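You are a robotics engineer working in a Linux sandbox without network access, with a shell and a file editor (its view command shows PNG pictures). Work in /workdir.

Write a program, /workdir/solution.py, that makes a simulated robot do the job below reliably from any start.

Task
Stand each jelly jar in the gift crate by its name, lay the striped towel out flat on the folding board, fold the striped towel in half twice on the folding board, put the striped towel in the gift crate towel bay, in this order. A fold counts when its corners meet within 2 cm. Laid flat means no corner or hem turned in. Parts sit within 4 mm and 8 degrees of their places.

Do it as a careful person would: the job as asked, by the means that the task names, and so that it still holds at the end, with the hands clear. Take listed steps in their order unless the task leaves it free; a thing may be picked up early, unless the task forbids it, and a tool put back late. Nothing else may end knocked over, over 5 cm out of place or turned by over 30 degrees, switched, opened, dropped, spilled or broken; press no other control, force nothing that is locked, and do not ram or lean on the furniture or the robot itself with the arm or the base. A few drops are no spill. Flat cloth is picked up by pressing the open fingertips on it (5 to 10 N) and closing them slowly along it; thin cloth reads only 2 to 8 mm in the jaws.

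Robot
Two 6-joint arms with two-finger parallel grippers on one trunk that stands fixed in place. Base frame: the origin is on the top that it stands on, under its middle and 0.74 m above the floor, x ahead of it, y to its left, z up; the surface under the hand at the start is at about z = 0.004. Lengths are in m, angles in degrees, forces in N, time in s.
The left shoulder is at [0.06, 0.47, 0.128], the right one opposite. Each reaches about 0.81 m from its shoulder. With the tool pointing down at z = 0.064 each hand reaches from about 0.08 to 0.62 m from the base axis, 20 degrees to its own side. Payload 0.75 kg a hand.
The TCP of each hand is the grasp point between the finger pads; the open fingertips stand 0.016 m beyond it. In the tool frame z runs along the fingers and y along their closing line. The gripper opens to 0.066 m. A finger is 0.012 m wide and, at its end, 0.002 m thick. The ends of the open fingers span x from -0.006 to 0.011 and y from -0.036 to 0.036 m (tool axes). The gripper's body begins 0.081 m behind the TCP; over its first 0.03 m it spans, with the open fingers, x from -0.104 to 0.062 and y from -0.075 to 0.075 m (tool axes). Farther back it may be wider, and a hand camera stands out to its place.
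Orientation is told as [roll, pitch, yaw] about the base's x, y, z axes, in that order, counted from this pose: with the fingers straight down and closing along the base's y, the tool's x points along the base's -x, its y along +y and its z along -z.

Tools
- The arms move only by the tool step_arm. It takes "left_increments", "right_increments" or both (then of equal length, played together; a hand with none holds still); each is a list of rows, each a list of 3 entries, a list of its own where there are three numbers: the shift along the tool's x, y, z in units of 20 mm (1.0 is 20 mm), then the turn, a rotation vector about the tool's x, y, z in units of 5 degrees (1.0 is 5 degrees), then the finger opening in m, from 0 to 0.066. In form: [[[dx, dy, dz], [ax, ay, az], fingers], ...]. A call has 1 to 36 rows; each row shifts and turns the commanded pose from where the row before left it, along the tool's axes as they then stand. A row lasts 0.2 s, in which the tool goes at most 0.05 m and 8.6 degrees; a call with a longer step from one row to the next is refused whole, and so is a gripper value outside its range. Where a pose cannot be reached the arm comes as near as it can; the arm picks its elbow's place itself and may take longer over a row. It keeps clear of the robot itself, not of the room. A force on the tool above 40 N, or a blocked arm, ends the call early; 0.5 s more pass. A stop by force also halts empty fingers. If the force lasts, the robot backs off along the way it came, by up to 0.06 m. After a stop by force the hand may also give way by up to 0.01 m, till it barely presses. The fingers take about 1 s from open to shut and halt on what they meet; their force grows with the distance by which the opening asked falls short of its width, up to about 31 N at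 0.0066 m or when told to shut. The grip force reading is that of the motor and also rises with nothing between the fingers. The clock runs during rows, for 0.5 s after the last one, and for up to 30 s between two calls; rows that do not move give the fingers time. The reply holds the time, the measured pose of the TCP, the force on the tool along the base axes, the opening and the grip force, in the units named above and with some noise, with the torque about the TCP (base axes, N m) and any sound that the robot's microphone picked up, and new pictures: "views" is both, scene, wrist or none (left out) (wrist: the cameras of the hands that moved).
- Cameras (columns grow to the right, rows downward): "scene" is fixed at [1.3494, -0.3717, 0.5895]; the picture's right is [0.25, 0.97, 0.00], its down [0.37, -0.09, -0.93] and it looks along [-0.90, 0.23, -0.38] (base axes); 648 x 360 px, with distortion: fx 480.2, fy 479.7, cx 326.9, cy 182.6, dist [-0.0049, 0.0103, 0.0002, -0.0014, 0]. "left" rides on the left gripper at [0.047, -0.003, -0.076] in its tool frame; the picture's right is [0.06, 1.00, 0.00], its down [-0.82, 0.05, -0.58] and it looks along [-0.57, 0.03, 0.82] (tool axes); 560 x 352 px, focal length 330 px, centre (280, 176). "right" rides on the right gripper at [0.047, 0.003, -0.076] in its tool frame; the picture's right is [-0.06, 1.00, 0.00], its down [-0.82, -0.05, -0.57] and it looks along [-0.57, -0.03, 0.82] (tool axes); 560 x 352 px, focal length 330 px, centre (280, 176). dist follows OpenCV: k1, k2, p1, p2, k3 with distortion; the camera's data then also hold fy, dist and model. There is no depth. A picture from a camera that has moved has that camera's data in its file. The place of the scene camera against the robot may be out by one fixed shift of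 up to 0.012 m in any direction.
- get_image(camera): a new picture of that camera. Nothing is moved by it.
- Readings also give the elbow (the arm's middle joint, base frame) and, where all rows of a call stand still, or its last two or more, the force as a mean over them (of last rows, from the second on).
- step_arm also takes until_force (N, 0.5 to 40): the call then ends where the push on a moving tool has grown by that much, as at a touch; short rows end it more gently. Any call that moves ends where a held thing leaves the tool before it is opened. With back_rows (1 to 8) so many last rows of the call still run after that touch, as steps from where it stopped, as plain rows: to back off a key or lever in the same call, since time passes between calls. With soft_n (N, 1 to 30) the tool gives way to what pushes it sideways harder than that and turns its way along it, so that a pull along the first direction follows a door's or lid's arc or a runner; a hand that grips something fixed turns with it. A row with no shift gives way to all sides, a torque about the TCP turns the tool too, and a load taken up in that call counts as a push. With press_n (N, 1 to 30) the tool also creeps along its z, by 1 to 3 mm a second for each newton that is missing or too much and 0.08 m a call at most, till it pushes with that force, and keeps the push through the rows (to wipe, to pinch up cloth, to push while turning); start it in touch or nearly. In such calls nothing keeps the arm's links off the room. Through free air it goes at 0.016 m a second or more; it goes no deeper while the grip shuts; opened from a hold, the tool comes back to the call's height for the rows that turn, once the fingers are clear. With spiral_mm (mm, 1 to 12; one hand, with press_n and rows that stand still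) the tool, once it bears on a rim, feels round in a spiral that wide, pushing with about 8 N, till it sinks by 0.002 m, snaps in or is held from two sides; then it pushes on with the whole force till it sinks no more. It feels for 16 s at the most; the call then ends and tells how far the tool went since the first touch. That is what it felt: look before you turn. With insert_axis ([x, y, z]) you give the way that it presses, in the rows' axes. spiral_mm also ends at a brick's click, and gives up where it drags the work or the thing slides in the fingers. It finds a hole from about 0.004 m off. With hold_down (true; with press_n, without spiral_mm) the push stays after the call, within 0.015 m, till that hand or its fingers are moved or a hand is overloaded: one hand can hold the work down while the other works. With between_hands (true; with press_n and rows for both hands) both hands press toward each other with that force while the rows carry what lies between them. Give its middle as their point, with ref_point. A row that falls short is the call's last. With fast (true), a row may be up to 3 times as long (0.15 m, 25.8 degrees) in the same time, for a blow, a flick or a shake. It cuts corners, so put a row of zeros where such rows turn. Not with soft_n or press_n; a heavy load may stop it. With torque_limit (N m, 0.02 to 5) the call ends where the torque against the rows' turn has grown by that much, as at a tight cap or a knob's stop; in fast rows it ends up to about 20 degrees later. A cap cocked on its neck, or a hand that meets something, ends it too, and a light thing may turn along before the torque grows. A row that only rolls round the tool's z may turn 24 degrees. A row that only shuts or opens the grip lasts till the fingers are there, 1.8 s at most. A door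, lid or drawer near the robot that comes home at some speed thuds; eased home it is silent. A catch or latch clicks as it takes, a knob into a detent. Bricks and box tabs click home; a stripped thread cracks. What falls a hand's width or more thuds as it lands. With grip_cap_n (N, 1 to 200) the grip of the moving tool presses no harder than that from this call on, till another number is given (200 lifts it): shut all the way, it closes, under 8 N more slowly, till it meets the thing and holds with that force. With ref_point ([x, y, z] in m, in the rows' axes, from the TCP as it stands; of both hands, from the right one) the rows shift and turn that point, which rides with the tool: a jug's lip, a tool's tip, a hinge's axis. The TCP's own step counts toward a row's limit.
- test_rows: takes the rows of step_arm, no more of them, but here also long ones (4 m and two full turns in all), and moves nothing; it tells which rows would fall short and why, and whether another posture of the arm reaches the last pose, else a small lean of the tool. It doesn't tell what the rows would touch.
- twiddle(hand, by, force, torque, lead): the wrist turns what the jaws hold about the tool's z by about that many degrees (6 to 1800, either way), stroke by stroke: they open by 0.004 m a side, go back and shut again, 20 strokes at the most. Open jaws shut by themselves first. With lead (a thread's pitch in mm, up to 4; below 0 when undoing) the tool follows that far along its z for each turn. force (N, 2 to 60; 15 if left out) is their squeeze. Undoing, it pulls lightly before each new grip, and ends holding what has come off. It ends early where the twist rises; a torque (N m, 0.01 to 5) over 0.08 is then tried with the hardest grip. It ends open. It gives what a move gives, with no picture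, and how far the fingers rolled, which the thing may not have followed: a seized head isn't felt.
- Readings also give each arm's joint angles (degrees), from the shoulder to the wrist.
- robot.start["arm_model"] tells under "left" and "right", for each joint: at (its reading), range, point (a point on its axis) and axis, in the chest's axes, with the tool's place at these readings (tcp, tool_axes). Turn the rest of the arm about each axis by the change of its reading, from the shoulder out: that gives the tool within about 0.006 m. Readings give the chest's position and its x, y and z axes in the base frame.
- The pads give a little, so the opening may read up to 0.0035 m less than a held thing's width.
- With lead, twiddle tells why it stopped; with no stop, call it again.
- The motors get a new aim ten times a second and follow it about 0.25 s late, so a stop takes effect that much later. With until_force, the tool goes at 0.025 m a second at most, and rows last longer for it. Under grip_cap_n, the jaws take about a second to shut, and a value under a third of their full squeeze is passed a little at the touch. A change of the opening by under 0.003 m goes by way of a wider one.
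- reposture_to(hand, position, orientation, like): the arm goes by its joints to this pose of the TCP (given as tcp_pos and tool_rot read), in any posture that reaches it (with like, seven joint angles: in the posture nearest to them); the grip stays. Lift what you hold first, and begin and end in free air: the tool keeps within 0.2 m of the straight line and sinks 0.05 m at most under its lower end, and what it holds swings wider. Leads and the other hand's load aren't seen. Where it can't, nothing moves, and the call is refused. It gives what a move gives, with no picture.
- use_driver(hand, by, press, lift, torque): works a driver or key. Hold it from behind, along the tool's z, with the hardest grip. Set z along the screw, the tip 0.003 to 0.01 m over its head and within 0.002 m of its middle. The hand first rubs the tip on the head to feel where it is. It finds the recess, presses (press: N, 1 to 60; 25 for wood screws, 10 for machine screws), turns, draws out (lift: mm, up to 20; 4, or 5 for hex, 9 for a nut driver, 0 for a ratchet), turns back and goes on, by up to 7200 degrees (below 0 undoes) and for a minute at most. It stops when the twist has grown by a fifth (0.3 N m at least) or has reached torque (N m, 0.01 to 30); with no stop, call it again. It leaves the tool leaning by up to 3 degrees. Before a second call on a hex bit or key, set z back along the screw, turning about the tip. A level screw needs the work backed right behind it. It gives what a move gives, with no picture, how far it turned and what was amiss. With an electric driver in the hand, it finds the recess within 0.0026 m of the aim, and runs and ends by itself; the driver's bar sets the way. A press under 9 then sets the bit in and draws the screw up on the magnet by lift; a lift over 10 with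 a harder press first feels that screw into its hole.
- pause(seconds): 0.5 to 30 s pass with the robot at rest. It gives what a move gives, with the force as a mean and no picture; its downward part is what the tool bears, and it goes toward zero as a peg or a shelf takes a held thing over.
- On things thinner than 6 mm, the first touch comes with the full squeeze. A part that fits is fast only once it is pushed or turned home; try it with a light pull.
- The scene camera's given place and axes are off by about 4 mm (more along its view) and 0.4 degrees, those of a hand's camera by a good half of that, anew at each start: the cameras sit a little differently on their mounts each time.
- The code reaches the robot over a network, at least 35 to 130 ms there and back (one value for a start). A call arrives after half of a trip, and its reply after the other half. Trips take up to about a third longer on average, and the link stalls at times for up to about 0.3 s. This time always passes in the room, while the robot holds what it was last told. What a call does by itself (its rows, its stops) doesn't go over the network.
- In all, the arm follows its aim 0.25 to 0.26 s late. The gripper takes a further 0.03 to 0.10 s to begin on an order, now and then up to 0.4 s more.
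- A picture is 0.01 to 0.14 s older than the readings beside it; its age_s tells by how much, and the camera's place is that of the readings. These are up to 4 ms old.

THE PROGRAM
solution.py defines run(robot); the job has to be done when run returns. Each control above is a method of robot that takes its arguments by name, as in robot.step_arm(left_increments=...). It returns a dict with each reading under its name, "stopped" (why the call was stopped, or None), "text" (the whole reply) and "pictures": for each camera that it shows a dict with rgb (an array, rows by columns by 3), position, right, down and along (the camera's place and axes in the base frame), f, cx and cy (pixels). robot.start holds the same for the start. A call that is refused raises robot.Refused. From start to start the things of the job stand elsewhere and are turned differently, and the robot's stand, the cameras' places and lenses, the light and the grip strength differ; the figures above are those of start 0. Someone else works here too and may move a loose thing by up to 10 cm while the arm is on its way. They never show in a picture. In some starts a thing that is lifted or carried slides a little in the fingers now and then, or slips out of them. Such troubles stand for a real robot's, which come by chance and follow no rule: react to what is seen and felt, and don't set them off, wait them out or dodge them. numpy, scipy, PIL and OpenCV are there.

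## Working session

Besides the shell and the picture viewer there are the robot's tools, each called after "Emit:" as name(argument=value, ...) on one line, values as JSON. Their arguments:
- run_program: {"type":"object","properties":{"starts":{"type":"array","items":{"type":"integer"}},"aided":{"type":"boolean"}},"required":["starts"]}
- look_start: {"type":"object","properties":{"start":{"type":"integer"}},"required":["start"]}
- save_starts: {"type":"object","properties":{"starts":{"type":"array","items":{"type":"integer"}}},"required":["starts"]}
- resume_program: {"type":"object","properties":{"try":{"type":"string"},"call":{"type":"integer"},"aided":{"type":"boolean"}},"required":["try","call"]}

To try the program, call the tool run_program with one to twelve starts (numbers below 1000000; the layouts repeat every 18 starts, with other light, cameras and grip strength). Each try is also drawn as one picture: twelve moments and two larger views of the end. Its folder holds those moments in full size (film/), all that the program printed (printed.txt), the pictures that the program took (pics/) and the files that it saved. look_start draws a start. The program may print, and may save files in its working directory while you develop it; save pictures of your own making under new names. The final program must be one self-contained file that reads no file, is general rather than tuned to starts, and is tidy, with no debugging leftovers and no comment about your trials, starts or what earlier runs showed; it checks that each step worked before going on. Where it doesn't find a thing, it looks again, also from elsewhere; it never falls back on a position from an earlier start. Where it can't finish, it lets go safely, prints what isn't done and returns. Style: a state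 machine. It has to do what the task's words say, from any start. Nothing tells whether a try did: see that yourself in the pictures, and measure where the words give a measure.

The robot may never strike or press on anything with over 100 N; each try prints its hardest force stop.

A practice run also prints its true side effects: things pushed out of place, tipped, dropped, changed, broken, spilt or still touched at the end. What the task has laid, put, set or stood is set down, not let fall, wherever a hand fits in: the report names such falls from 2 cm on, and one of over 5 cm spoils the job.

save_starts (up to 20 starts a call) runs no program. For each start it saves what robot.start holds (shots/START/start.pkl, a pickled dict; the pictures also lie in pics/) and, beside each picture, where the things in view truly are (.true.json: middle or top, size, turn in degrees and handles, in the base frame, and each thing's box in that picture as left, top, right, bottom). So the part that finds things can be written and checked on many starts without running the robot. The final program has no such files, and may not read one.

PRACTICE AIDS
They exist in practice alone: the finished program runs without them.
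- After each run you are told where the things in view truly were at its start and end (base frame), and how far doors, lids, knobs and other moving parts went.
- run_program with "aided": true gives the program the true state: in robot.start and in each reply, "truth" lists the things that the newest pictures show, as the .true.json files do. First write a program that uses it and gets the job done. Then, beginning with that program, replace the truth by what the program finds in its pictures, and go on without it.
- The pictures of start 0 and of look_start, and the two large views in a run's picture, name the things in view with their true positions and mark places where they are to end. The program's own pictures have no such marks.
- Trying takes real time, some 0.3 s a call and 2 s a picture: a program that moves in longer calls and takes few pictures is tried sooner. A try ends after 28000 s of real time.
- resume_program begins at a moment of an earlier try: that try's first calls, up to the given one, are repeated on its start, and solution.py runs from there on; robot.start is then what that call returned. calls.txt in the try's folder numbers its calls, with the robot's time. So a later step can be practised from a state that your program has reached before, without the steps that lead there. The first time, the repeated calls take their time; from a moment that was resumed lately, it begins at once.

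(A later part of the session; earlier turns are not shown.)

```bash
cd /workdir/dev; cat parts/50_cloth.py parts/20_arm.py
```

```text
# ---------------------------------------------------------------- handling cloth

TOWEL = np.array([0.254, 0.354])        # across and along the stripes
CLOTH_TOP = BOARD_TOP + 0.002

# A pinch: its place, the way its ridge runs into the cloth, the shift of the hand while it closes, the
# opening that it starts from, and places that the hand has to reach afterwards without leaning farther.
Grip = namedtuple("Grip", "at inward shift opening route", defaults=(np.zeros(2), 0.052, ()))


def tip_grip(tip):
    """A pinch across a tip of any shape."""
    return Grip(tip.at + (0.038 if tip.flaw < 35 else 0.028) * tip.inward, tip.inward)


def corner_grip(tip, along, margin=0.013):
    """A pinch that gathers the start of the corner's edge `along`, and leaves the rest of it where it lies."""
    across = unit(tip.inward - (tip.inward @ along) * along)
    return Grip(tip.at + 0.034 * along + margin * across, across, 0.024 * along)


class Cloth:
    """Looking at the towel, pinching it, carrying it and letting it go."""

    PINCH_FORCE, DRAG_FORCE = 7, 4
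    MOST_LEAN = 22
    GATHERED = 0.06         # of an edge, by a corner grip

    def __init__(self, rig, board):
        self.rig, self.board = rig, board
        self.facing = {}        # hand -> its yaw less the heading from its pinch into the cloth
        self.shifts = {}        # hand -> its shift while it closed, in tool axes

    def view(self, target, arm, distance, yaws, least_lean=-35):
        pose = arm.vantage(at_height(target, CLOTH_TOP), distance, arm.by_least_turn(yaws), least_lean)
        self.rig.travel(arm, pose, OPEN)
        return self.rig.look(arm)

    def overview(self, target, arm=None, distance=0.47, yaws=(90, -90), least_lean=-35, z=CLOTH_TOP):
        """The towel's outline from high above a point."""
        return Outline([self.view(target, arm or self.rig.right, distance, yaws, least_lean)], target, z=z)

    def find(self, likely):
        """The towel's whole outline, looked for where it is likely to lie and then all over its side of the table."""
        right = self.rig.right
        self.rig.make_way(right)
        for target in (likely, *self.board.place([[0, 0], [0.05, -0.3], [-0.05, 0.15], [0.05, -0.45], [-0.12, -0.2]])):
            views = []
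            for _ in range(3):
                beside = self.board.local(target)[1] < -0.17
                views.append(self.view(target, right, *((0.36, (0, 45, -45, 90)) if beside else (0.47, (90, -90)))))
                outline = Outline(views, target)
                if outline.area < 0.004:
                    break
                points, true_edge = outline.border()
                if true_edge.all():
                    return outline
                middle = (points.min(axis=0) + points.max(axis=0)) / 2
                target = middle + 0.05 * unit(points[~true_edge][np.sum(~true_edge) // 2] - middle)
            else:
                return outline
        raise Trouble("the towel is nowhere to be seen")

    def pinch_pose(self, arm, grip):
        """The pose for a pinch whose ridge runs into the cloth, or as nearly so as the arm reaches."""
        at = at_height(grip.at, BOARD_TOP)
        for askew in (0, 10, -10, 20, -20, 30, -30):
            yaw = min(heading(grip.inward) + askew + np.array([0, 180]), key=lambda yaw: abs(arm.roll(at, yaw)))
            most = self.MOST_LEAN if abs(askew) > 10 or len(grip.route) else 14
            poses = [arm.level(point, yaw, most) for point in (at, at + at_height(grip.shift, 0), *grip.route)]
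            if all(poses):
                return Pose(at, min(poses, key=lambda pose: -pose.axes[2, 2]).axes)
        return None

    def close_look(self, arm, tip, grip):
        """The same tip as the hand's camera sees it from close above. None if it is no longer there."""
        pose = self.pinch_pose(arm, grip)
        if pose is None:
            return None
        yaw, _ = yaw_and_lean(pose.axes)
        at = at_height((tip.at + grip.at) / 2 - 0.035 * toward(yaw), CLOTH_TOP) - 0.11 * pose.axes[:, 2]
        self.rig.travel(arm, arm.level(at, yaw, 40) or arm.upright(at, yaw), OPEN)
        outline = Outline([self.rig.look(arm)], tip.at, 0.1)
        same = [other for other in outline.tips() if length(other.at - tip.at) < 0.025 and other.inward @ tip.inward > 0.5]
        if same:
            return min(same, key=lambda other: length(other.at - tip.at))
        still_there = outline.area and length(outline.border()[0] - tip.at).min() < 0.015
        return tip if still_there else None

    def press(self, arms, force):
        """Press the open fingertips down, and tilt each hand little by little until both of them bear."""
        self.rig.move({arm: [Goal()] for arm in arms}, least_rows=5, press_n=force)
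        ways = {}
        for _ in range(7):
            bearing = [arm for arm in arms if arm in ways or arm.force[2] > 6]
            for arm in bearing:
                way = np.sign(arm.twist) if abs(arm.twist) > 0.12 else 0
                ways[arm] = way if ways.get(arm, way) == way else 0
            if len(bearing) == len(arms) and not any(ways.values()):
                return
            self.rig.move({arm: [Goal(None, arm.goal.axes @ turn(0, 0.7 * ways.get(arm, 0)))] for arm in arms},
                          rest=2, press_n=force)

    def come_down(self, poses, opening, heights=(0.028, 0.016, 0.007)):
        """Bring free hands from above to the last of these heights over their poses."""
        self.rig.move({arm: [Goal(*arm.upright(at_height(at, 0.07), yaw_and_lean(axes)[0]), opening)]
                       for arm, (at, axes) in poses.items()})
        self.rig.close_in({arm: [Goal(at + height * UP, axes) for height in heights] for arm, (at, axes) in poses.items()}, 0.15)

    def lift_off(self, arms):
        self.rig.move({arm: [arm.upright(arm.goal.at + 0.06 * UP, yaw_and_lean(arm.goal.axes)[0])] for arm in arms},
                      speed=0.12)

    def drag(self, spots, targets):
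        """Slide the cloth over the board with the shut fingertips pressed lightly on it."""
        poses = {}
        for arm, spot in spots.items():
            ends = [arm.level(at_height(end, BOARD_TOP), arm.bearing(spot), 50) for end in (spot, targets[arm])]
            if not all(ends):
                return False
            poses[arm] = Pose(ends[0].at, min(ends, key=lambda pose: -pose.axes[2, 2]).axes)
        self.come_down(poses, 0.008)
        self.rig.move({arm: [Goal()] for arm in spots}, least_rows=4, press_n=self.DRAG_FORCE)
        self.rig.move({arm: [Goal(at_height(targets[arm], arm.goal.at[2]))] for arm in spots}, speed=0.05,
                      press_n=self.DRAG_FORCE)
        dbg('DRAGGED', *(arm.pose.at - at_height(targets[arm], 0) for arm in spots))  # DBG
        self.lift_off(spots)
        return True

    def pinch(self, grips, force=PINCH_FORCE):
        """Press the open fingertips on the cloth and close them along it. Tells whether all hands hold."""
        rig, arms = self.rig, list(grips)
        poses = {arm: self.pinch_pose(arm, grip) for arm, grip in grips.items()}
        if not all(poses.values()):
            return False
        self.come_down(poses, grips[arms[0]].opening)
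        self.press(arms, force)
        dbg('PRESSED', *map(st, arms), *((arm.pose.at - poses[arm].at)[:2] for arm in arms))  # DBG
        closing = {arm: [Goal(arm.goal.at + at_height(grips[arm].shift, 0), None, SHUT)] for arm in arms}
        if rig.move(closing, least_rows=8, rest=2, press_n=force):
            rig.move({arm: [Goal(opening=SHUT)] for arm in arms}, rest=3)
        for arm in arms:
            self.facing[arm] = yaw_and_lean(poses[arm].axes)[0] - heading(grips[arm].inward)
            self.shifts[arm] = at_height(grips[arm].shift, 0) @ poses[arm].axes
        rig.move({arm: [Goal(arm.pose.at + 0.025 * UP, poses[arm].axes)] for arm in arms}, speed=0.08)
        return all(map(self.holds, arms))

    @staticmethod
    def holds(arm):
        return arm.opening == SHUT and arm.width > 0.0006

    def held(self, arm, at, inward):
        """The pose in which a hand's pinch is at this place with its cloth leading off toward `inward`."""
        roll = np.clip(arm.roll(at, inward + self.facing[arm]), -160, 160)
        return (at[2] < 0.03 and arm.level(at, arm.bearing(at) + roll, 35)) or arm.upright(at, arm.bearing(at) + roll)

    def carry(self, ways, speed=0.2):
        """Take each hand's pinch along its (x, y, z, inward) points. Tells whether all got there and still hold."""
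        paths = {arm: [self.held(arm, point[:3], point[3]) for point in way] for arm, way in ways.items()}
        return not self.rig.move(paths, speed) and all(map(self.holds, ways))

    def release(self, arms):
        """Open and lift off, undoing the pinches so that the outer fingers draw the gathered cloth out."""
        shifts = {arm: at_height(arm.goal.axes @ self.shifts.pop(arm, np.zeros(3)), 0) for arm in arms}
        self.rig.move({arm: [Goal(arm.goal.at - shifts[arm], None, 0.05)] for arm in arms},
                      least_rows=5 if np.any(list(shifts.values())) else 1, rest=2)
        self.lift_off(arms)

    def put_down(self, arms):
        """Lower whatever the hands still hold onto the board and let go."""
        arms = [arm for arm in arms if arm.opening == SHUT]
        for arm in arms:
            if self.holds(arm):
                at = at_height(arm.goal.at, 0.02)
                at[0] = np.clip(at[0], *(self.board.centre[0] + np.array([-0.1, 0.08])))
                self.rig.go(arm, arm.upright(at, yaw_and_lean(arm.goal.axes)[0]), speed=0.15)
        if arms:
            self.release(arms)

    def take(self, wanted):
        """Look closely at each hand's (tip, way to grip it) and pinch it. Returns the tips, or None."""
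        tips = {arm: self.close_look(arm, tip, grip(tip)) for arm, (tip, grip) in wanted.items()}
        if not all(tips.values()):
            return None
        if self.pinch({arm: wanted[arm][1](tip) for arm, tip in tips.items()}):
            return tips
        self.put_down(list(tips))
        return None
# ---------------------------------------------------------------- arms

Goal = namedtuple("Goal", "at axes opening", defaults=(None, None, None))    # None: stays as it is


class Arm:
    """Kinematics, calibration and state of one arm."""

    UPPER_ARM = np.array([0.06, 0.0, 0.30])
    FOREARM = 0.30
    HAND = 0.1997 + FINGERTIP
    WRIST_TO_TOOL = turn(1, 90)
    CAMERA_AT = np.array([0.047, 0.0, -0.076 - FINGERTIP])
    CAMERA_PITCH = 35.0

    def __init__(self, name, start):
        model = start["arm_model"][name]
        self.name = name
        self.side = 1.0 if name == "left" else -1.0
        self.senses = np.array([-self.side, 1, 1, -self.side, 1, -self.side])
        self.shoulder = np.add(start["chest position"], model["point"][1])
        self.limits = np.delete(model["range"], 2, axis=0)
        self.errors = np.zeros(12)      # joint offsets, then the camera's turn and shift on its mount
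        self.opening = OPEN
        self.take_readings(start)
        self.aim = self.reading         # the commanded pose, in the readings' terms
        self.goal = self.pose           # where the last move was to end, in true terms

    def take_readings(self, reply):
        axes = Rotation.from_euler("xyz", reply[self.name + "_tool_rot"], degrees=True).as_matrix() @ FINGERS_DOWN
        self.reading = Pose(np.array(reply[self.name + "_tcp_pos"]) + FINGERTIP * axes[:, 2], axes)
        self.joints = np.delete(reply[self.name + "_joint angles"], 2)
        self.width = reply[self.name + "_grip_width"]
        self.force = np.array(reply[self.name + "_ft_force"])
        self.twist = reply[self.name + "_torque"] @ axes[:, 0]      # that one fingertip bearing more gives

    def forward(self, joints):
        q = joints * self.senses
        upper = turn(2, q[0]) @ turn(1, q[1])
        lower = upper @ turn(1, q[2] - 90)
        hand = lower @ turn(0, q[3]) @ turn(1, q[4]) @ turn(0, q[5])
        at = self.shoulder + upper @ self.UPPER_ARM + self.FOREARM * lower[:, 0] + self.HAND * hand[:, 0]
        return Pose(at, hand @ self.WRIST_TO_TOOL)

    def inverse(self, pose):
        """Joint angles for a pose, with the arm stretched toward it where it is out of reach."""
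        wrist = pose.at - self.HAND * pose.axes[:, 2] - self.shoulder
        span, upper = length(wrist), length(self.UPPER_ARM)
        rise = np.degrees(np.arcsin(wrist[2] / span))
        at_shoulder, at_wrist = (np.degrees(np.arccos(np.clip((a * a + span * span - b * b) / (2 * a * span), -1, 1)))
                                 for a, b in ((upper, self.FOREARM), (self.FOREARM, upper)))
        shoulder = heading(self.UPPER_ARM[::2]) - rise - at_shoulder
        slope = at_wrist - rise
        hand = (turn(2, heading(wrist)) @ turn(1, slope)).T @ pose.axes @ self.WRIST_TO_TOOL.T
        wrist_joints = np.degrees([np.arctan2(hand[1, 0], -hand[2, 0]), np.arccos(np.clip(hand[0, 0], -1, 1)),
                                   np.arctan2(hand[0, 1], hand[0, 2])])
        return np.array([heading(wrist), shoulder, slope + 90 - shoulder, *wrist_joints]) * self.senses

    def offset_by(self, pose, joints, offsets):
        """The pose, carried along with the hand as the joints turn by the offsets."""
        before, after = self.forward(joints), self.forward(joints + offsets)
        change = after.axes @ before.axes.T
        return Pose(after.at + change @ (pose.at - before.at), change @ pose.axes)

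    @property
    def pose(self):
        return self.offset_by(self.reading, self.joints, self.errors[:6])

    def as_read(self, pose):
        return self.offset_by(pose, self.inverse(pose), -self.errors[:6])

    def camera(self, told, joints, errors):
        """True pose of the hand camera from the one that came with its picture."""
        at, axes = self.offset_by(told, joints, errors[:6])
        return Pose(at + axes @ errors[9:], axes @ spin(errors[6:9]))

    def reaches(self, pose):
        """Whether the arm gets there with room to spare, short of a stretched elbow or a straight wrist."""
        joints = self.inverse(pose) - self.errors[:6]
        inside = (joints > self.limits[:, 0] + 4) & (joints < self.limits[:, 1] - 4)
        return inside.all() and joints[2] > 32 and joints[4] > 15 and abs(joints[3]) < 100

    def upright(self, at, yaw, pitch=0.0):
        """The pose at this place, yaw and pitch that leans no farther away from the shoulder than it has to."""
        for away in np.arange(0, 81, 2.0):
            lean = pitch * toward(yaw) + away * toward(self.bearing(at))
            pose = Pose(np.array(at, float), tool_axes(yaw, length(lean), heading(lean)))
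            if self.reaches(pose):
                return pose
        raise Trouble(f"the {self.name} hand does not reach {np.round(at, 2)}")

    def level(self, at, yaw, most):
        """The most upright pose at this place and yaw that has both fingertips equally high, or None."""
        for lean in sorted(np.arange(-most, most + 1, 2.0), key=abs):
            pose = Pose(np.array(at, float), tool_axes(yaw, lean))
            if self.reaches(pose):
                return pose
        return None

    def roll(self, at, yaw):
        """About how far the wrist is turned from its middle at this place and yaw."""
        return wrap(yaw - self.bearing(at))

    def bearing(self, point):
        return heading(np.asarray(point)[:2] - self.shoulder[:2])

    def viewpoint(self, target, yaw, lean, distance):
        """The pose in which the camera looks at the target from that distance."""
        sight = tool_axes(yaw, lean + self.CAMERA_PITCH)[:, 2]
        axes = tool_axes(yaw, lean)
        return Pose(target - distance * sight - axes @ self.CAMERA_AT, axes)

    def by_least_turn(self, yaws):
        now = self.roll(self.goal.at, yaw_and_lean(self.goal.axes)[0])
        return sorted(yaws, key=lambda yaw: abs(self.roll(self.goal.at, yaw) - now))

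    def vantage(self, target, distance, yaws, least_lean=-35):
        """A viewpoint in reach that looks as steeply down as it can, from one of these yaws."""
        for reach in distance * np.array([1.0, 0.9, 0.8, 0.7, 0.6]):
            for lean in range(least_lean, least_lean + 35 if reach > 0.75 * distance else 40, 5):
                for yaw in yaws:
                    pose = self.viewpoint(target, yaw, lean, reach)
                    if self.reaches(pose) and self.is_clear(pose):
                        return pose
        raise Trouble(f"the {self.name} camera finds no view of {np.round(target, 2)}")

    def is_clear(self, pose):
        """Whether the hand keeps away from the table, its own shoulder and the pole in the middle."""
        hand = pose.at - np.outer([0.0, 0.1, 0.2], pose.axes[:, 2])
        return (pose.at[2] > 0.1 and length(hand[:, :2] - self.shoulder[:2]).min() > 0.13
                and length(hand[:, :2]).min() > 0.15)

    def between(self, start, end, share):
        """A pose on the straight way between two others, which does not turn the wrist through its stop."""
        (yaw, lean), (end_yaw, end_lean) = yaw_and_lean(start.axes), yaw_and_lean(end.axes)
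        yaw += share * (self.roll(end.at, end_yaw) - self.roll(start.at, yaw)
                        + wrap(self.bearing(end.at) - self.bearing(start.at)))
        lean = lean + share * (end_lean - lean)
        return Pose(start.at + share * (end.at - start.at), tool_axes(yaw, length(lean), heading(lean)))

    def rows_to(self, goal, count):
        """`count` rows of step_arm along the straight way to the goal."""
        start, opening = self.goal, self.opening
        left_over = self.as_read(start)
        lag = self.aim.at - left_over.at, spin_between(left_over.axes, self.aim.axes)
        rows = []
        for share in np.arange(1, count + 1) / count:
            at, axes = self.as_read(self.between(start, goal, share))
            aim = Pose(at + (1 - share) * lag[0], axes @ spin((1 - share) * lag[1]))
            shift = aim.at - self.aim.at - FINGERTIP * (aim.axes[:, 2] - self.aim.axes[:, 2])
            self.opening = opening + share * (goal.opening - opening)
            rows.append([(shift @ self.aim.axes / 0.02).tolist(), (spin_between(self.aim.axes, aim.axes) / 5).tolist(),
                         float(np.clip(self.opening, SHUT, OPEN))])
            self.aim = aim
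        self.goal = Pose(goal.at, goal.axes)
        return rows

    def complete(self, goal):
        goal = Goal(*goal)
        return Goal(self.goal.at if goal.at is None else np.array(goal.at, float),
                    self.goal.axes if goal.axes is None else goal.axes,
                    self.opening if goal.opening is None else goal.opening)

    def rows_needed(self, goal, speed):
        """Rows that keep a move within the speed and within what a row may do."""
        poses = [self.aim] + [self.as_read(self.between(self.goal, goal, share)) for share in np.arange(7) / 6]
        angles, ways = np.array([(length(spin_between(a.axes, b.axes)), length(a.at - b.at))
                                 for a, b in zip(poses, poses[1:])]).T
        angle = angles[0] + 6 * angles[1:].max()
        way = ways[0] + 6 * ways[1:].max() + FINGERTIP * np.radians(angle)
        return int(np.ceil(max(way / min(0.2 * speed, 0.045), angle / 7.8, 1e-3)))


class Rig:
    """Both arms and the cameras, in true terms."""

    MOST_ROWS = 36

    def __init__(self, robot):
        self.robot = robot
        self.left, self.right = Arm("left", robot.start), Arm("right", robot.start)
        self.arms = (self.left, self.right)
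        self.scene_errors = np.zeros(6)     # the scene camera's turn and shift
        self.time = robot.start["time"]

    def other(self, arm):
        return self.right if arm is self.left else self.left

    def move(self, paths, speed=0.2, least_rows=1, rest=0, **options):
        """Take each arm through its goals, in step with the other. Returns why it was stopped, or None."""
        rows = {arm: [] for arm in paths}
        for leg in zip(*paths.values()):
            goals = {arm: arm.complete(goal) for arm, goal in zip(paths, leg)}
            count = max(least_rows, *(arm.rows_needed(goal, speed) for arm, goal in goals.items()))
            for arm, goal in goals.items():
                rows[arm] += arm.rows_to(goal, count)
        for arm in paths:
            rows[arm] += [[[0, 0, 0], [0, 0, 0], rows[arm][-1][2]]] * rest
        for first in range(0, max(map(len, rows.values())), self.MOST_ROWS):
            call = {arm.name + "_increments": rows[arm][first:first + self.MOST_ROWS] for arm in paths}
            reply = self.robot.step_arm(**call, views="none", **options)
            self.time = reply["time"]
            for arm in self.arms:
                arm.take_readings(reply)
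            if reply["stopped"] or "press_n" in options:
                for arm in paths:
                    arm.aim, arm.goal = arm.reading, arm.pose
            if reply["stopped"]:
                return reply["stopped"]
        return None

    def go(self, arm, *goals, **options):
        return self.move({arm: goals}, **options)

    def travel(self, arm, pose, opening=None):
        """Take a free hand to a pose, in an arc round its shoulder, and let it come to rest."""
        at, axes = arm.between(arm.goal, pose, 0.5)
        first, half, last = (length(point[:2] - arm.shoulder[:2]) for point in (arm.goal.at, at, pose.at))
        outward = max(min(first, last, 0.25) - half, 0) * toward(arm.bearing(at))
        self.go(arm, Goal(at + at_height(outward, 0), axes), Goal(*pose, opening), speed=0.25, rest=1)

    def park(self, arm):
        self.travel(arm, Pose(np.array([0.3, arm.side * 0.4, 0.25]), tool_axes(-arm.side * 30)), OPEN)

    def make_way(self, arm):
        """Park the other arm, unless it is over on its own side already."""
        other = self.other(arm)
        if other.side * other.goal.at[1] < 0.3:
            self.park(other)

    def settle(self, arms, within=0.0015, tries=3):
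        """Make up for sag and friction until the readings agree with the last goals."""
        for _ in range(tries):
            off = [arm for arm in arms if length(arm.pose.at - arm.goal.at) > within
                   or length(spin_between(arm.pose.axes, arm.goal.axes)) > 600 * within]
            if not off:
                return
            for arm in off:
                arm.aim = arm.reading
            self.move({arm: [Goal()] for arm in off})

    def close_in(self, paths, speed=0.08):
        """Go through goals that all lead one way, making up on each leg for the lag that the last one showed."""
        for leg in zip(*paths.values()):
            self.move({arm: [goal] for arm, goal in zip(paths, leg)}, speed)
            for arm in paths:
                arm.aim = arm.reading

    def look(self, arm=None):
        """A new picture from an arm's camera, or from the scene camera."""
        name = arm.name if arm else "scene"
        view = View(self.robot.get_image(camera=name)["pictures"][name])
        view.arm, view.told = arm, Pose(view.at, view.axes)
        view.joints, view.opening = (arm.joints, arm.opening) if arm else (None, None)
        view.at, view.axes = self.camera(view, arm.errors if arm else self.scene_errors)
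        return view

    @staticmethod
    def camera(view, errors):
        if view.arm:
            return view.arm.camera(view.told, view.joints, errors)
        return Pose(view.told.at + errors[3:], view.told.axes @ spin(errors[:3]))
```

```bash
cd /workdir/dev; cat parts/36_jars.py; head -c 5000 ../runs/076_start28/dbg.txt
```

```text
# ---------------------------------------------------------------- standing the jars in the crate

class Jars:
    """Takes each jar by its lid and stands it in the hole with its name."""

    GRIP_DEPTH = 0.020          # of the fingertips under the top of the lid
    CARRY_HEIGHT = 0.082        # of a jar's foot, clear of the other jars
    OPENING = 0.062
    # Outlines of the open fingers and of the gripper's body, from the fingertips in tool axes.
    FINGERS = np.array([[x, y, -0.01] for x in (-0.008, 0.012) for y in (-0.04, -0.03, 0.03, 0.04)])
    BODY = np.array([[x, y, z] for x in np.linspace(-0.104, 0.062, 9) for y in np.linspace(-0.075, 0.075, 7)
                     for z in (-0.097, -0.127)])

    def __init__(self, rig, board):
        self.rig, self.board = rig, board
        self.crate, self.holes = None, {}       # the crate's frame; flavour -> number of its hole
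        self.to_do = list(HUES)
        self.places = {}                        # flavour -> top of the lid, as last seen
        self.lost = []                          # places where a jar was and is no more
        self.foot, self.stem = None, None       # the held jar's foot from the fingertips, and its axis, in tool axes

    def look_down(self, arm, target, yaws, distance=0.42):
        pose = arm.vantage(at_height(target, 0.05), distance, yaws)
        self.rig.make_way(arm)
        self.rig.travel(arm, pose, OPEN)
        return self.rig.look(arm)

    def note(self, view):
        """Keep the places of the lids that this view shows clearly."""
        middle = at_height(view.on_level(view.middle, JAR_HEIGHT), JAR_HEIGHT)
        for flavour in self.to_do:
            lid = find_lid(view, flavour, middle, 0.3)
            if lid and lid.support > 0.85 and 0.9 < lid.radius / LID_RADIUS < 1.15:
                self.places[flavour] = lid.at

    def survey_crate(self):
        """Find the crate beside the board, read its labels and see which jars stand by theirs."""
        left = self.rig.left
        for spot in ([0.03, 0.44], [0.03, 0.56], [-0.07, 0.44], [0.03, 0.32]):
            target = self.crate.place([0, 0.06]) if self.crate else self.board.place(spot)
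            view = self.look_down(left, target, (0, -30, 30))
            fit, self.crate = find_crate(view, target, 0.13)
            if fit > 0.25:
                self.note(view)
                view = self.look_down(left, self.crate.place([0, 0.1]), (self.crate.yaw,), 0.3)
                fit, self.crate = find_crate(view, self.crate.place([0, 0.1]), 0.03)
            dbg('CRATE', fit, self.crate)  # DBG
            if fit > 0.25:
                self.holes = read_labels(view, self.crate)
                self.to_do = [flavour for flavour in HUES if not self.stands(view, flavour)]
                return
            self.crate = None
        raise Trouble("the crate is nowhere to be seen")

    def stands(self, view, flavour):
        """Whether the view shows this jar standing in its hole."""
        seat = at_height(self.crate.place(HOLES[self.holes[flavour]]), CRATE_FLOOR + JAR_HEIGHT)
        lid = find_lid(view, flavour, seat, 0.02)
        dbg('STANDS', flavour, lid and (lid.at - seat, lid.radius / LID_RADIUS), TRUE(self.rig, flavour))  # DBG
        return bool(lid) and length(lid.at - seat) < 0.012 and abs(lid.radius / LID_RADIUS - 1) < 0.09

    def search(self):
        """Look from one place after another until every jar that is still to do has been seen."""
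        left, right = self.rig.arms
        beside = self.crate.centre[1] + 0.2
        lookouts = [(arm, at, arm.bearing(at) + np.array([0, 30, -30, 60])) for at in self.lost
                    for arm in [left if at[1] > -0.03 else right]]
        lookouts += [(left, (0.12, 0.25), (-90, -45)), (left, (0.1, 0.08), (-90,)), (left, (0.27, beside), (30, 60, 0)),
                     (left, (0.0, 0.22), (-120, -90)), (right, (0.08, -0.1), (90,)), (left, (0.2, 0.12), (-45,)),
                     (left, (0.18, 0.36), (-20, 20)), (left, (0.25, 0.66), (60, 30)), (left, (-0.1, 0.15), (-135, -100)),
                     (right, (-0.03, -0.1), (130, 100)), (right, self.board.centre, (90, 45))]
        self.lost = []
        for arm, target, yaws in lookouts:
            if set(self.to_do) <= set(self.places):
                return
            self.note(self.look_down(arm, target, yaws))

    def clearance(self, arm, pose, flavour):
        """How much room the open hand has in this pose, at its tightest."""
        fingers, body = ((pose.at + points @ pose.axes.T)[:, :2] for points in (self.FINGERS, self.BODY))
        gaps = [length(fingers - at[:2]).min() - JAR_RADIUS for other, at in self.places.items() if other != flavour]
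        if (abs(self.crate.local(pose.at)) > CRATE_HALF).any():
            gaps.append((abs(self.crate.local(fingers)) - CRATE_HALF).max(axis=1).min())
        return min(*gaps, length(body).min() - 0.022, length(body - arm.shoulder[:2]).min() - 0.06)

    def grasps(self, flavour):
        """The ways to take a jar, as (cost, flavour, arm, pose). Cheap: upright, with the left hand, with room to spare."""
        at = self.places[flavour] - self.GRIP_DEPTH * UP
        for arm in self.rig.arms:
            for roll in range(-160, 161, 10):
                for lean in (0, 15, -15, 30, -30, 45):
                    pose = Pose(at, tool_axes(arm.bearing(at) + roll, lean))
                    room = self.clearance(arm, pose, flavour)
                    if room > -0.004 and arm.reaches(pose) and arm.reaches(Pose(at + 0.085 * UP, pose.axes)):
                        direct = arm is self.rig.left and lean == 0
                        cost = abs(roll - 45 * arm.side) / 400 + abs(lean) / 60 - direct + 2 * (room < 0)
                        yield cost - 100 * min(room, 0.012), flavour, arm, pose
                        break

    def see_lid(self, view, flavour, near, within):
        """The top of a lid, as far from the camera as its size tells. None if it is not seen."""
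        lid = find_lid(view, flavour, near, within)
        return lid and view.at + (lid.at - view.at) * LID_RADIUS / lid.radius

    def approach(self, flavour, arm, pose):
        """Close in on the jar under the camera's eye. Tells whether it is still there, with room for the fingers."""
        rig, top = self.rig, self.places.pop(flavour)
        rig.make_way(arm)
        rig.travel(arm, Pose(pose.at - 0.08 * pose.axes[:, 2], pose.axes), self.OPENING)
        rig.settle([arm], 0.003, 1)
        for within in (0.02, 0.008):
            view = rig.look(arm)
            seen = self.see_lid(view, flavour, top, 0.04)
            dbg('LID', flavour, seen, TRUE(rig, flavour))  # DBG
            if seen is None:
                self.lost.append(top)
                return False
            for other in set(self.to_do) - {flavour}:
                lid = find_lid(view, other, top, 0.09)
                if lid and lid.support > 0.85:
                    self.places[other] = lid.at
            self.places[flavour], grasp = seen, Pose(seen - self.GRIP_DEPTH * UP, pose.axes)
            if length(seen - top) > within or self.clearance(arm, grasp, flavour) < -0.006:
                return False
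            top = seen
            rig.go(arm, Goal(grasp.at - 0.032 * pose.axes[:, 2]), speed=0.1)
            rig.settle([arm], 0.002, 1)
        return True

    def pick(self, flavour, arm):
        """Grip the jar under the hand and lift it. Tells whether it is in the hand."""
        rig, top = self.rig, self.places.pop(flavour)
        if not rig.go(arm, Goal(top - self.GRIP_DEPTH * UP), speed=0.04, until_force=14):
            rig.settle([arm], 0.002, 1)
            rig.go(arm, Goal(opening=SHUT), rest=2)
        self.foot, self.stem = (top - JAR_HEIGHT * UP - arm.pose.at) @ arm.pose.axes, UP @ arm.pose.axes
        if self.holds(arm):
            self.carry(arm, at_height(top, self.CARRY_HEIGHT), speed=0.1)
        return self.holds(arm)

    @staticmethod
    def holds(arm):
        return arm.opening == SHUT and abs(arm.width - 2 * JAR_RADIUS) < 0.006

    def holding(self, arm, foot, yaw=None):
        """The pose in which the held jar stands upright with its foot at this place."""
        axes = arm.goal.axes if yaw is None else turn(2, yaw - yaw_and_lean(arm.goal.axes)[0]) @ arm.goal.axes
        axes = spin(np.degrees(np.cross(axes @ self.stem, UP))) @ axes
        return Pose(foot - axes @ self.foot, axes)

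    def carry(self, arm, foot, **options):
        return self.rig.go(arm, self.holding(arm, foot), **options)

    def foot_at(self, arm):
        return arm.pose.at + arm.pose.axes @ self.foot

    def look_at_held(self, arm, flavour):
        """Correct the held jar's place in the hand from a new picture, and return the picture."""
        view = self.rig.look(arm)
        stem = JAR_HEIGHT * arm.pose.axes @ self.stem
        top = self.see_lid(view, flavour, self.foot_at(arm) + stem, 0.02)
        dbg('HELD', flavour, top is not None and top - stem, self.foot_at(arm), TRUE(self.rig, flavour))  # DBG
        if top is not None:
            self.foot = (top - stem - arm.pose.at) @ arm.pose.axes
        return view

    def let_go(self, arm):
        self.rig.go(arm, Goal(opening=self.OPENING - 0.004), rest=1)
        back = arm.goal.at - 0.035 * arm.goal.axes[:, 2]
        self.rig.go(arm, Goal(back), Goal(at_height(back, max(back[2], 0.125))), speed=0.12)

    def bring(self, arm, end, yaw):
        """Carry the held jar in an arc round the shoulder to above a place, turning the hand to this yaw."""
        start, shoulder = self.foot_at(arm)[:2], arm.shoulder[:2]
        first = arm.bearing(start), length(start - shoulder), arm.roll(start, yaw_and_lean(arm.goal.axes)[0])
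        last = arm.bearing(end), length(end[:2] - shoulder), arm.roll(end, yaw)
        self.rig.go(arm, *(self.holding(arm, at_height(shoulder + reach * toward(bearing), self.CARRY_HEIGHT), bearing + roll)
                           for bearing, reach, roll in np.linspace(first, last, 4)[1:]))
        return self.holds(arm)

    def set_aside(self, flavour, arm):
        """Stand the held jar on a free spot between the arms, where the left hand can take it upright."""
        spots = at_height([[0.2, -0.025], [0.265, -0.018]], BOARD_TOP)
        at = max(spots, key=lambda spot: min([0.08] + [length((spot - top)[:2]) for top in self.places.values()]))
        self.carry(arm, at_height(self.foot_at(arm), self.CARRY_HEIGHT), speed=0.1)
        if self.bring(arm, at, arm.bearing(at)):
            self.look_at_held(arm, flavour)
            self.rig.close_in({arm: [self.holding(arm, at + z * UP) for z in (0.03, 0.012)]})
            self.carry(arm, at_height(at, -0.003), speed=0.025, until_force=8)
            self.places[flavour] = at + JAR_HEIGHT * UP

    def set_down(self, arm):
        """Lower the held jar where it is until it touches, and let go."""
        self.carry(arm, at_height(self.foot_at(arm), -0.003), speed=0.025, until_force=8)
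        self.let_go(arm)
        self.lost.append(arm.goal.at)

    def insert(self, flavour):
        """Lower the jar that the left hand holds into its hole. Tells whether it went down to the floor."""
        rig, arm = self.rig, self.rig.left
        place = HOLES[self.holes[flavour]]
        for aside in ([-0.002, -0.08], [-0.012, -0.1]):
            if not self.bring(arm, self.crate.place(place + aside), self.crate.yaw):
                return False
            hole = find_hole(self.look_at_held(arm, flavour), self.crate.place(place))
            dbg('HOLE', hole, self.crate.place(place))  # DBG
            if hole:
                break
        else:
            return False
        for _ in range(3):
            self.carry(arm, at_height(hole.at, self.CARRY_HEIGHT), speed=0.15)
            rig.close_in({arm: [self.holding(arm, hole.at + z * UP) for z in (0.032, 0.024, 0.018)]})
            self.look_at_held(arm, flavour)
            rig.close_in({arm: [self.holding(arm, hole.at + z * UP) for z in (0.012, 0.007)]})
            dbg('ABOVE', self.foot_at(arm) - hole.at)  # DBG
            self.carry(arm, at_height(hole.at, CRATE_FLOOR - 0.002), speed=0.025, until_force=10)
            if CRATE_FLOOR + 0.005 < self.foot_at(arm)[2] < HOLE_PLATE - 0.008:
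                rig.go(arm, Goal(), least_rows=6, press_n=5, insert_axis=(-UP @ arm.aim.axes).tolist())
            self.look_at_held(arm, flavour)
            dbg('DOWN', self.foot_at(arm) - at_height(hole.at, 0))  # DBG
            if not self.holds(arm) or self.foot_at(arm)[2] < CRATE_FLOOR + 0.012:
                return self.holds(arm)
        return False

    def move_one(self):
        """Take the jar that is easiest to take to its hole, or to the board if it can only be taken askew."""
        grasps = [grasp for flavour in self.to_do if flavour in self.places for grasp in self.grasps(flavour)]
        if not grasps:
            raise Trouble("no jar of " + ", ".join(self.to_do) + " is seen standing in reach")
        _, flavour, arm, pose = min(grasps, key=lambda grasp: grasp[0])
        dbg('GRASP', flavour, arm.name, yaw_and_lean(pose.axes), self.places)  # DBG
        if not self.approach(flavour, arm, pose):
            return
        direct = self.pick(flavour, arm) and arm is self.rig.left and pose.axes[2, 2] < -0.99
        inserted = direct and self.insert(flavour)
        if self.holds(arm) and not inserted:
            self.set_aside(flavour, arm)
        self.let_go(arm)
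        if inserted and self.stands(self.rig.look(arm), flavour):
            self.to_do.remove(flavour)
            return
        if flavour not in self.places:
            self.lost.append(arm.goal.at)
        if direct:
            self.survey_crate()
STATE survey 0.0
#1 t2 travel<park<survey  L9 [0.3001, 0.4003, 0.2631] [-1.0, -0.2, -30.0] F[7.1, -4.1, 5.7] w0.066 
#2 t4 travel<park<survey  R7 [0.3004, -0.399, 0.2656] [0.3, -0.3, 29.9] F[5.2, 2.3, 3.2] w0.066 
#3 t4 PIC0 scene survey<run<run [[0.277, -0.529, 0.017], [0.305, -0.462, 0.001], [0.388, -0.368, 0.001], [0.352, -0.523, 0.032]] 0.25 0.057
#4 t7 travel<survey<run  L11 [0.344, 0.0964, 0.2162] [0.0, -0.1, -104.3] F[-8.9, 12.1, -6.7] w0.066 
#5 t7 PIC1 left survey<run<run [[0.277, -0.529, 0.017], [0.305, -0.462, 0.001], [0.388, -0.368, 0.001], [0.352, -0.523, 0.032]] 0.25 0.057
#6 t9 travel<survey<run  L7 [0.255, 0.0401, 0.1636] [0.0, -14.4, -75.1] F[5.6, -12.6, 1.8] w0.066 
#7 t9 PIC2 left survey<run<run [[0.277, -0.529, 0.017], [0.305, -0.462, 0.001], [0.388, -0.368, 0.001], [0.352, -0.523, 0.032]] 0.25 0.057
#8 t11 travel<survey<run  L5 [0.2081, 0.1141, 0.2659] [0.3, 0.7, -60.1] F[0.5, 3.3, -6.3] w0.066 
#9 t11 PIC3 left survey<run<run [[0.277, -0.529, 0.017], [0.305, -0.462, 0.001], [0.388, -0.368, 0.001], [0.352, -0.523, 0.032]] 0.25 0.057
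#10 t14 travel<park<make_way  L9 [0.3011, 0.4001, 0.2633] [-1.1, -0.3, -30.1] F[7.2, -2.0, 4.6] w0.066 
#11 t16 travel<survey<run  R9 [0.2576, -0.145, 0.2578] [-0.3, 24.6, -15.0] F[-6.7, -10.3, -6.2] w0.066 
#12 t16 PIC4 right survey<run<run [[0.277, -0.529, 0.017], [0.305, -0.462, 0.001], [0.388, -0.368, 0.001], [0.352, -0.523, 0.032]] 0.25 0.057
#13 t20 travel<survey<run  R17 [0.3063, -0.4059, 0.1672] [0.2, -15.2, 90.2] F[8.0, 1.9, 2.7] w0.066 
#14 t20 PIC5 right survey<run<run [[0.277, -0.529, 0.017], [0.305, -0.462, 0.001], [0.388, -0.368, 0.001], [0.352, -0.523, 0.032]] 0.25 0.057
#15 t23 travel<survey<run  R11 [0.3071, -0.212, 0.2633] [-0.3, 35.2, 149.3] F[-2.1, -8.8, -5.2] w0.066 
#16 t23 PIC6 right survey<run<run [[0.277, -0.529, 0.017], [0.305, -0.462, 0.001], [0.388, -0.368, 0.001], [0.352, -0.523, 0.032]] 0.25 0.057
board Frame(centre=array([ 0.3057, -0.1491]), yaw=np.float64(-0.544051383175499)) [160, 133, 85, 101, 95, 134, 71]
STATE jars 22.8
#17 t28 travel<park<make_way  R17 [0.3078, -0.3984, 0.2668] [-2.5, -2.1, 31.8] F[5.0, 1.7, 3.2] w0.066 
#18 t30 travel<look_down<survey_crate  L9 [0.239, 0.2431, 0.3586] [-0.2, 14.3, 25.7] F[-4.7, 7.1, -10.0] w0.066 
#19 t30 PIC7 left look_down<survey_crate<jars [[0.277, -0.529, 0.017], [0.305, -0.462, 0.001], [0.388, -0.368, 0.001], [0.352, -0.523, 0.032]] 0.25 0.057
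#20 t33 travel<look_down<survey_crate  L7 [0.3252, 0.3388, 0.263] [-2.4, 29.8, -5.4] F[0.0, -2.8, 3.4] w0.066 
#21 t33 PIC8 left look_down<survey_crate<jars [[0.277, -0.529, 0.017], [0.305, -0.462, 0.001], [0.388, -0.368, 0.001], [0.352, -0.523, 0.032]] 0.25 0.057
CRATE 0.5068786 Frame(centre=array([0.3499, 0.2341]), yaw=0.0)
STANDS cherry None ([-0.005, 0.184, 0.032], 0, [0.0, 0.064])
STANDS peach None ([0.067, 0.079, 0.032], 0, [0.0, 0.064])
STANDS grape None ([0.142, 0.261, 0.032], 0, [0.0, 0.064])
STANDS mint None ([0.136, 0.155, 0.032], 0, [0.0, 0.064])
#22 t36 travel<look_down<search  L9 [0.0504, 0.3301, 0.315] [0.6, 14.9, -49.2] F[1.1, 0.8, -5.9] w0.066 
#23 t36 PIC9 left look_down<search<jars [[0.277, -0.529, 0.017], [0.305, -0.462, 0.001], [0.388, -0.368, 0.001], [0.352, -0.523, 0.032]] 0.25 0.057
#24 t39 travel<look_down<search  L7 [0.1002, 0.2604, 0.3326] [0.8, 6.4, -94.1] F[-3.4, 6.6, -7.2] w0.066 
#25 t39 PIC10 left look_down<search<jars [[0.277, -0.529, 0.017], [0.305, -0.462, 0.001], [0.388, -0.368, 0.001], [0.352, -0.523, 0.032]] 0.25 0.057
GRASP cherry left (np.float64(-62.8262260075991), array([0., 0.])) {'grape': array([0.1416, 0.2573, 0.064 ]), 'mint': array([0.135 , 0.1517, 0.064 ]), 'cherry': array([-0.0056,  0.1823,  0.064 ]), 'peach': array([0.0649, 0.0767, 0.064 ])}
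#26 t42 travel<approach<move_one  L7 [0.0027, 0.1844, 0.143] [1.9, -0.6, -68.0] F[1.7, 0.6, 1.7] w0.0617 
#27 t43 settle<approach<move_one  L1 [0.0002, 0.1849, 0.1403] [1.7, 0.2, -67.6] F[1.0, 1.2, 2.0] w0.0617 
#28 t43 PIC11 left approach<move_one<jars [[0.277, -0.529, 0.017], [0.305, -0.462, 0.001], [0.388, -0.368, 0.001], [0.352, -0.523, 0.032]] 0.25 0.057
LID cherry [-0.0043  0.1825  0.0636] ([-0.005, 0.184, 0.032], 0, [0.0, 0.064])
#29 t44 approach<move_one<jars  L3 [-0.001, 0.1832, 0.0936] [1.4, 0.1, -67.7] F[1.2, -2.6, 4.2] w0.0617 
#30 t45 settle<approach<move_one  L1 [-0.0005, 0.185, 0.0916] [1.5, 0.3, -68.0] F[-0.7, -0.1, 2.4] w0.0617 
#31 t45 PIC12 left approach<move_one<jars [[0.277, -0.529, 0.017], [0.305, -0.462, 0.001], [0.388, -0.368, 0.001], [0.352, -0.523, 0.032]] 0.25 0.057
LID cherry None ([-0.034, 0.246, 0.032], 0, [0.0, 0.064])
STATE jars 44.9
GRASP cherry left (np.float64(-62.59155098767103), array([0., 0.])) {'grape': array([0.1416, 0.2573, 0.064 ]), 'mint': array([0.135 , 0.1517, 0.064 ]), 'peach': array([0.0649, 0.0767, 0.064 ]), 'cherry': array([-0.0043,  0.1825,  0.0636])}
#32 t46 travel<approach<move_one  L3 [0.0024, 0.1902, 0.1318] [2.3, 1.6, -67.8] F[-1.1, 0.6, -6.2] w0.0617 
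#33 t47 settle<approach<move_one  L1 [0.002, 0.1849
```

```bash
cd /workdir/dev; grep -v "^#.*PIC" ../runs/076_start28/dbg.txt | sed -n '35,230p' | grep -n -i "peach\|STATE\|stop\|GRASP" | cut -c1-220 | head -60
```

```text
1:STATE jars 47.0
3:GRASP cherry left (np.float64(-72.3094446604814), array([0., 0.])) {'grape': array([0.1416, 0.2573, 0.064 ]), 'mint': array([0.136, 0.153, 0.064]), 'peach': array([0.0656, 0.0792, 0.064 ]), 'cherry': array([-0.0325,  0
26:#57 t73 carry<insert<move_one {'until_force': 10} L9 [0.2541, 0.3567, 0.0717] [1.4, 0.5, -5.2] F[1.0, 0.1, -0.1] w0.0429 stopped in row 9 (left hand): the force on the tool changed by as much as was asked; the command
32:STATE jars 75.8
33:GRASP grape left (np.float64(-28.988755099457126), array([0., 0.])) {'grape': array([0.1416, 0.2573, 0.064 ]), 'mint': array([0.136, 0.153, 0.064]), 'peach': array([0.0656, 0.0792, 0.064 ])}
63:STATE jars 100.6
64:GRASP mint left (np.float64(-36.50096930782723), array([0., 0.])) {'mint': array([0.136, 0.153, 0.064]), 'peach': array([0.0656, 0.0792, 0.064 ])}
92:STATE jars 125.4
93:GRASP peach left (np.float64(30.830889697924707), array([0., 0.])) {'peach': array([0.0656, 0.0792, 0.064 ])}
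96:LID peach [0.0668 0.079  0.0674] ([0.067, 0.079, 0.032], 0, [0.0, 0.064])
99:LID peach [0.067  0.0788 0.0664] ([0.067, 0.079, 0.032], 0, [0.0, 0.064])
104:#122 t138 bring<insert<move_one  L9 [0.1147, 0.1026, 0.1341] [1.8, -1.1, 20.5] F[-0.9, 10.1, -2.3] w0.0 stopped in row 4 (left hand): the held thing left the tool; the commanded pose is now the measured one
111:STANDS peach None ([0.071, 0.077, 0.032], 0, [0.0, 0.064])
114:STATE jars 146.9
118:GRASP peach left (np.float64(31.359719704210548), array([0., 0.])) {'peach': array([0.0693, 0.0742, 0.064 ])}
121:LID peach [0.0712 0.0765 0.0675] ([0.071, 0.077, 0.032], 0, [0.0, 0.064])
124:LID peach [0.0711 0.0769 0.0663] ([0.071, 0.077, 0.032], 0, [0.0, 0.064])
131:#147 t170 bring<insert<move_one  L9 [0.1165, 0.102, 0.1337] [1.9, -1.4, 20.5] F[-4.4, 9.8, -2.7] w0.0 stopped in row 3 (left hand): the held thing left the tool; the commanded pose is now the measured one
138:STANDS peach None ([0.05, 0.136, 0.022], 90, [-0.007, 0.052])
141:STATE jars 177.4
158:    state = fallback if worn_out else getattr(job, state)()
165:<run_path>.Trouble: no jar of peach is seen standing in reach
171:STATE jars 231.0
187:    state = fallback if worn_out else getattr(job, state)()
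194:<run_path>.Trouble: no jar of peach is seen standing in reach
```

```bash
cd /workdir/dev; cat show.py | head -40; cat vw.py; cat parts/40_outline.py
```

```text
"""show.py run_start [pics a-b or list] [cols] [scale] [cam]"""
import sys,glob,pickle,cv2,numpy as np
from mont import montage
def load(name):
    r,s=name.split('_'); return pickle.load(open(glob.glob('/workdir/runs/%03d_*start%s/dump.pkl'%(int(r),s))[0],'rb'))
def rgb(v): return cv2.imdecode(v['png'],1)
if __name__=='__main__':
    ims=[];lab=[]
    for name in sys.argv[1].split(','):
        V=load(name)['views']; idx=[]
        for p in (sys.argv[2] if len(sys.argv)>2 else '7:').split(','):
            if ':' in p: a,b=p.split(':'); idx+=list(range(len(V)))[slice(int(a) if a else None,int(b) if b else None)]
            elif p.lstrip('-').isdigit(): idx+=[int(p)%len(V)] if int(p)<len(V) else []
            else: idx+=[i for i,v in enumerate(V) if p in v['where']]
        for i in idx:
            if len(sys.argv)>5 and V[i]['cam'] not in sys.argv[5]: continue
            ims.append(rgb(V[i])[...,::-1]); lab.append('%s p%d t%.0f %s %s'%(name,i,V[i]['t'],V[i]['cam'][0],V[i]['where'].split('<')[0]))
    montage(ims,int(sys.argv[3]) if len(sys.argv)>3 else 4,labels=lab,scale=float(sys.argv[4]) if len(sys.argv)>4 else 0.55)
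import sys,pickle,glob
exec(open('/workdir/dev/core.py').read())
def dbg(*a): pass
def mm(a): return (np.asarray(a)*1e3).round().astype(int).tolist()
class A: pass
def folder(name):
    r,s=name.split('_'); return glob.glob('/workdir/runs/%03d_*start%s'%(int(r),s))[0]
def views(name):
    D=pickle.load(open(folder(name)+'/dump.pkl','rb')); out=[]
    import os
    if os.path.exists(folder(name)+'/state.pkl'): F=pickle.load(open(folder(name)+'/state.pkl','rb'))['fingers']
    else:
        def w(v): x=A(); x.rgb=cv2.imdecode(v['png'],1); return x
        F={n:finger_mask([w(v) for v in D['views'] if v['cam']==n][:3]) for n in('left','right')}
    for d in D['views']:
        v=View.__new__(View); v.opening=0.066; v.__dict__.update(d['view']); v.rgb=cv2.imdecode(d['png'],1); v.d=d; v.where=d['where']; v.arm=None
        if d['cam']!='scene': v.arm=A(); v.arm.name=d['cam']; v.arm.side=1 if d['cam']=='left' else -1; v.arm.fingers=F[d['cam']]
        t=d['truth'].get('striped towel'); v.C=np.array(t['own_corners']) if t else None
        out.append(v)
    return out
# ---------------------------------------------------------------- seeing the towel

# A point of the outline that sticks out. `flaw` tells in degrees how far it is from a true corner of the
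# towel, which is square and has one edge, the long one, along the stripes.
Tip = namedtuple("Tip", "at inward angle flaw long_edge")


def finger_mask(views):
    """The pixels that the open fingers cover: those that are dark in all these views of one hand."""
    dark = np.max([view.rgb.max(axis=2) for view in views], axis=0) < 95
    return cv2.dilate(cv2.morphologyEx(np.uint8(dark), cv2.MORPH_OPEN, disc(2)), disc(5)) > 0


def biggest_part(mask, counted):
    """The connected part of a mask that has the most counted cells, without holes."""
    parts, count = ndimage.label(mask)
    if not count:
        return np.zeros(mask.shape, bool)
    return ndimage.binary_fill_holes(parts == 1 + np.bincount(parts[counted], minlength=2)[1:].argmax())


def stripes_in(rgb, where):
    """Heading of the stripes in a raster, and how well they agree on it (0 to 1)."""
    whiteness = ndimage.gaussian_filter(np.minimum((rgb[..., 0] + 4) / (rgb[..., 2] + 4), 1), 1.0)
    along_rows, along_columns = (slope[where] for slope in np.gradient(whiteness))
    slopes = (along_rows + 1j * along_columns) ** 2
    return np.degrees(np.angle(slopes.sum())) / 2 + 90, abs(slopes.sum()) / max(abs(slopes).sum(), 1e-9)


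class Hanging:
    """The towel as the scene camera sees it hang, on the upright plane below `top` that faces this heading."""

    def __init__(self, view, top, facing):
        grid = Grid((0, top[2] / 2 + 0.02), (0.2, top[2] / 2), 0.002)
        aside, height = np.split(grid.points(), 2, axis=-1)
        points = np.concatenate([top[:2] + aside * toward(facing + 90), height], axis=-1)
        rgb = view.colours(view.project(points))
        red, green, blue = np.moveaxis(ndimage.gaussian_filter(rgb, (1, 1, 0)), -1, 0)
        before_pole = abs(unit((points - view.at)[..., :2]) @ [view.at[1], -view.at[0]]) < 0.022
        blue = (blue > np.where(before_pole, 1.9, 1.15) * red + 6) & (blue > green)
        joined = cv2.morphologyEx(np.uint8(blue), cv2.MORPH_CLOSE, disc(7)) > 0
        mask = joined & biggest_part(cv2.dilate(np.uint8(joined), disc(13)), blue)
        self.length = top[2] - height[mask].min(initial=top[2]) + 0.012         # with the white hem
        self.stripes = wrap(stripes_in(rgb, cv2.erode(np.uint8(mask), disc(5)) > 0)[0], 180)


class Outline:
    """The towel as seen from above, from one or more views. Where views overlap, the first counts."""

    def __init__(self, views, centre, half=0.35, z=BOARD_TOP + 0.002, cell=0.001):
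        self.grid = Grid(centre, half, cell)
        self.rgb = np.zeros(self.grid.shape + (3,), np.float32)
        self.seen = np.zeros(self.grid.shape, bool)
        for view in views:
            pixels = view.project(at_height(self.grid.points(), z)).astype(np.float32)
            free = np.pad(np.ones(np.subtract(view.rgb.shape[:2], 4), np.uint8), 2)
            if view.arm and view.opening != SHUT:
                free[view.arm.fingers] = 0
            new = (cv2.remap(free, pixels, None, cv2.INTER_NEAREST) > 0) & ~self.seen
            self.rgb[new] = view.colours(pixels)[new]
            self.seen |= new
        red, green, blue = np.moveaxis(self.rgb + 4, -1, 0)
        self.blue = self.seen & (blue > 1.25 * red) & (blue > 1.05 * green) & (blue > 35)
        self.blue = cv2.morphologyEx(np.uint8(self.blue), cv2.MORPH_OPEN, disc(1)) > 0
        from_blue = ndimage.distance_transform_edt(~self.blue) * cell
        table = (from_blue > 0.01) & (from_blue < 0.04) & is_table(self.rgb)
        palest_table = np.percentile((blue / red)[table], 98) if table.sum() > 50 else 0.0
        white = self.seen & (blue > max(0.76, palest_table + 0.05) * red) & (blue > 70)
        cloth = np.uint8(self.blue | (white & (from_blue < 0.01)))
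        cloth = cv2.morphologyEx(cloth, cv2.MORPH_CLOSE, disc(round(0.003 / cell)))
        self.mask = biggest_part(cloth, self.blue)
        self.area = self.mask.sum() * cell ** 2
        self.points = self.grid.place(np.argwhere(self.mask))
        self.hidden = ndimage.distance_transform_edt(self.seen) * cell     # distance to what is not seen

    def border(self):
        """The outline's points in order, and whether each is a true edge rather than the end of the view."""
        contours, _ = cv2.findContours(np.uint8(self.mask), cv2.RETR_EXTERNAL, cv2.CHAIN_APPROX_NONE)
        index = max(contours, key=len)[:, 0, ::-1]
        return self.grid.place(index), self.hidden[tuple(index.T)] > 0.004

    def stripes(self, point, radius):
        near = length(self.grid.points() - point) < radius
        return stripes_in(self.rgb, near & (cv2.erode(np.uint8(self.mask), disc(4)) > 0))

    def tips(self, radius=0.025):
        """The corners of the outline, best first."""
        if self.area < 0.001:
            return []
        points, true_edge = self.border()
        kernel = disc(round(radius / self.grid.cell)).astype(np.float32)
        cover = cv2.filter2D(np.float32(self.mask | ~self.seen), -1, kernel / kernel.sum())
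        angles = 360 * self.grid.read(cover, points)
        sharpest = ndimage.minimum_filter1d(angles, round(1.6 * radius / self.grid.cell), mode="wrap")
        tips = []
        for i in sorted(np.flatnonzero((angles == sharpest) & (angles < 155) & true_edge), key=angles.__getitem__):
            if all(length(points[i] - tip.at) > 0.02 for tip in tips):
                tips.append(self.tip(np.roll(points, -i, axis=0)))
        return sorted(tips, key=lambda tip: tip.flaw)

    def tip(self, points):
        """The tip at the first of the outline's points, from the straight lines of its two edges."""
        middles, ways, bends = [], [], []
        for side in (points[:60], points[:-61:-1]):
            away = np.maximum.accumulate(length(side - points[0]))
            edge = side[(away > 0.006) & (away < 0.036)] if away[-1] > 0.012 else side
            way, across = np.linalg.svd(edge - edge.mean(axis=0), full_matrices=False)[2]
            middles.append(edge.mean(axis=0))
            ways.append(way * np.sign(way @ (middles[-1] - points[0])))
            bends.append(np.std(edge @ across))
        angle = abs(wrap(heading(ways[0]) - heading(ways[1])))
        at = middles[0] + ways[0] * np.linalg.lstsq(np.transpose([ways[0], -ways[1]]), middles[1] - middles[0])[0][0]
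        blunt = length(at - points[0])
        at = at if blunt < 0.006 else points[0]
        inward = unit(unit(middles[0] - at) + unit(middles[1] - at))
        stripes, clear = self.stripes(at + 0.02 * inward, 0.028)
        askew = [abs(wrap(heading(way) - stripes, 180)) for way in ways]
        flaw = 0.7 * abs(angle - 90) + min(askew) + 60 * (1 - clear) + 5000 * sum(bends) + 1000 * min(blunt, 0.01)
        return Tip(at, inward, angle, flaw, ways[int(np.argmin(askew))])
```

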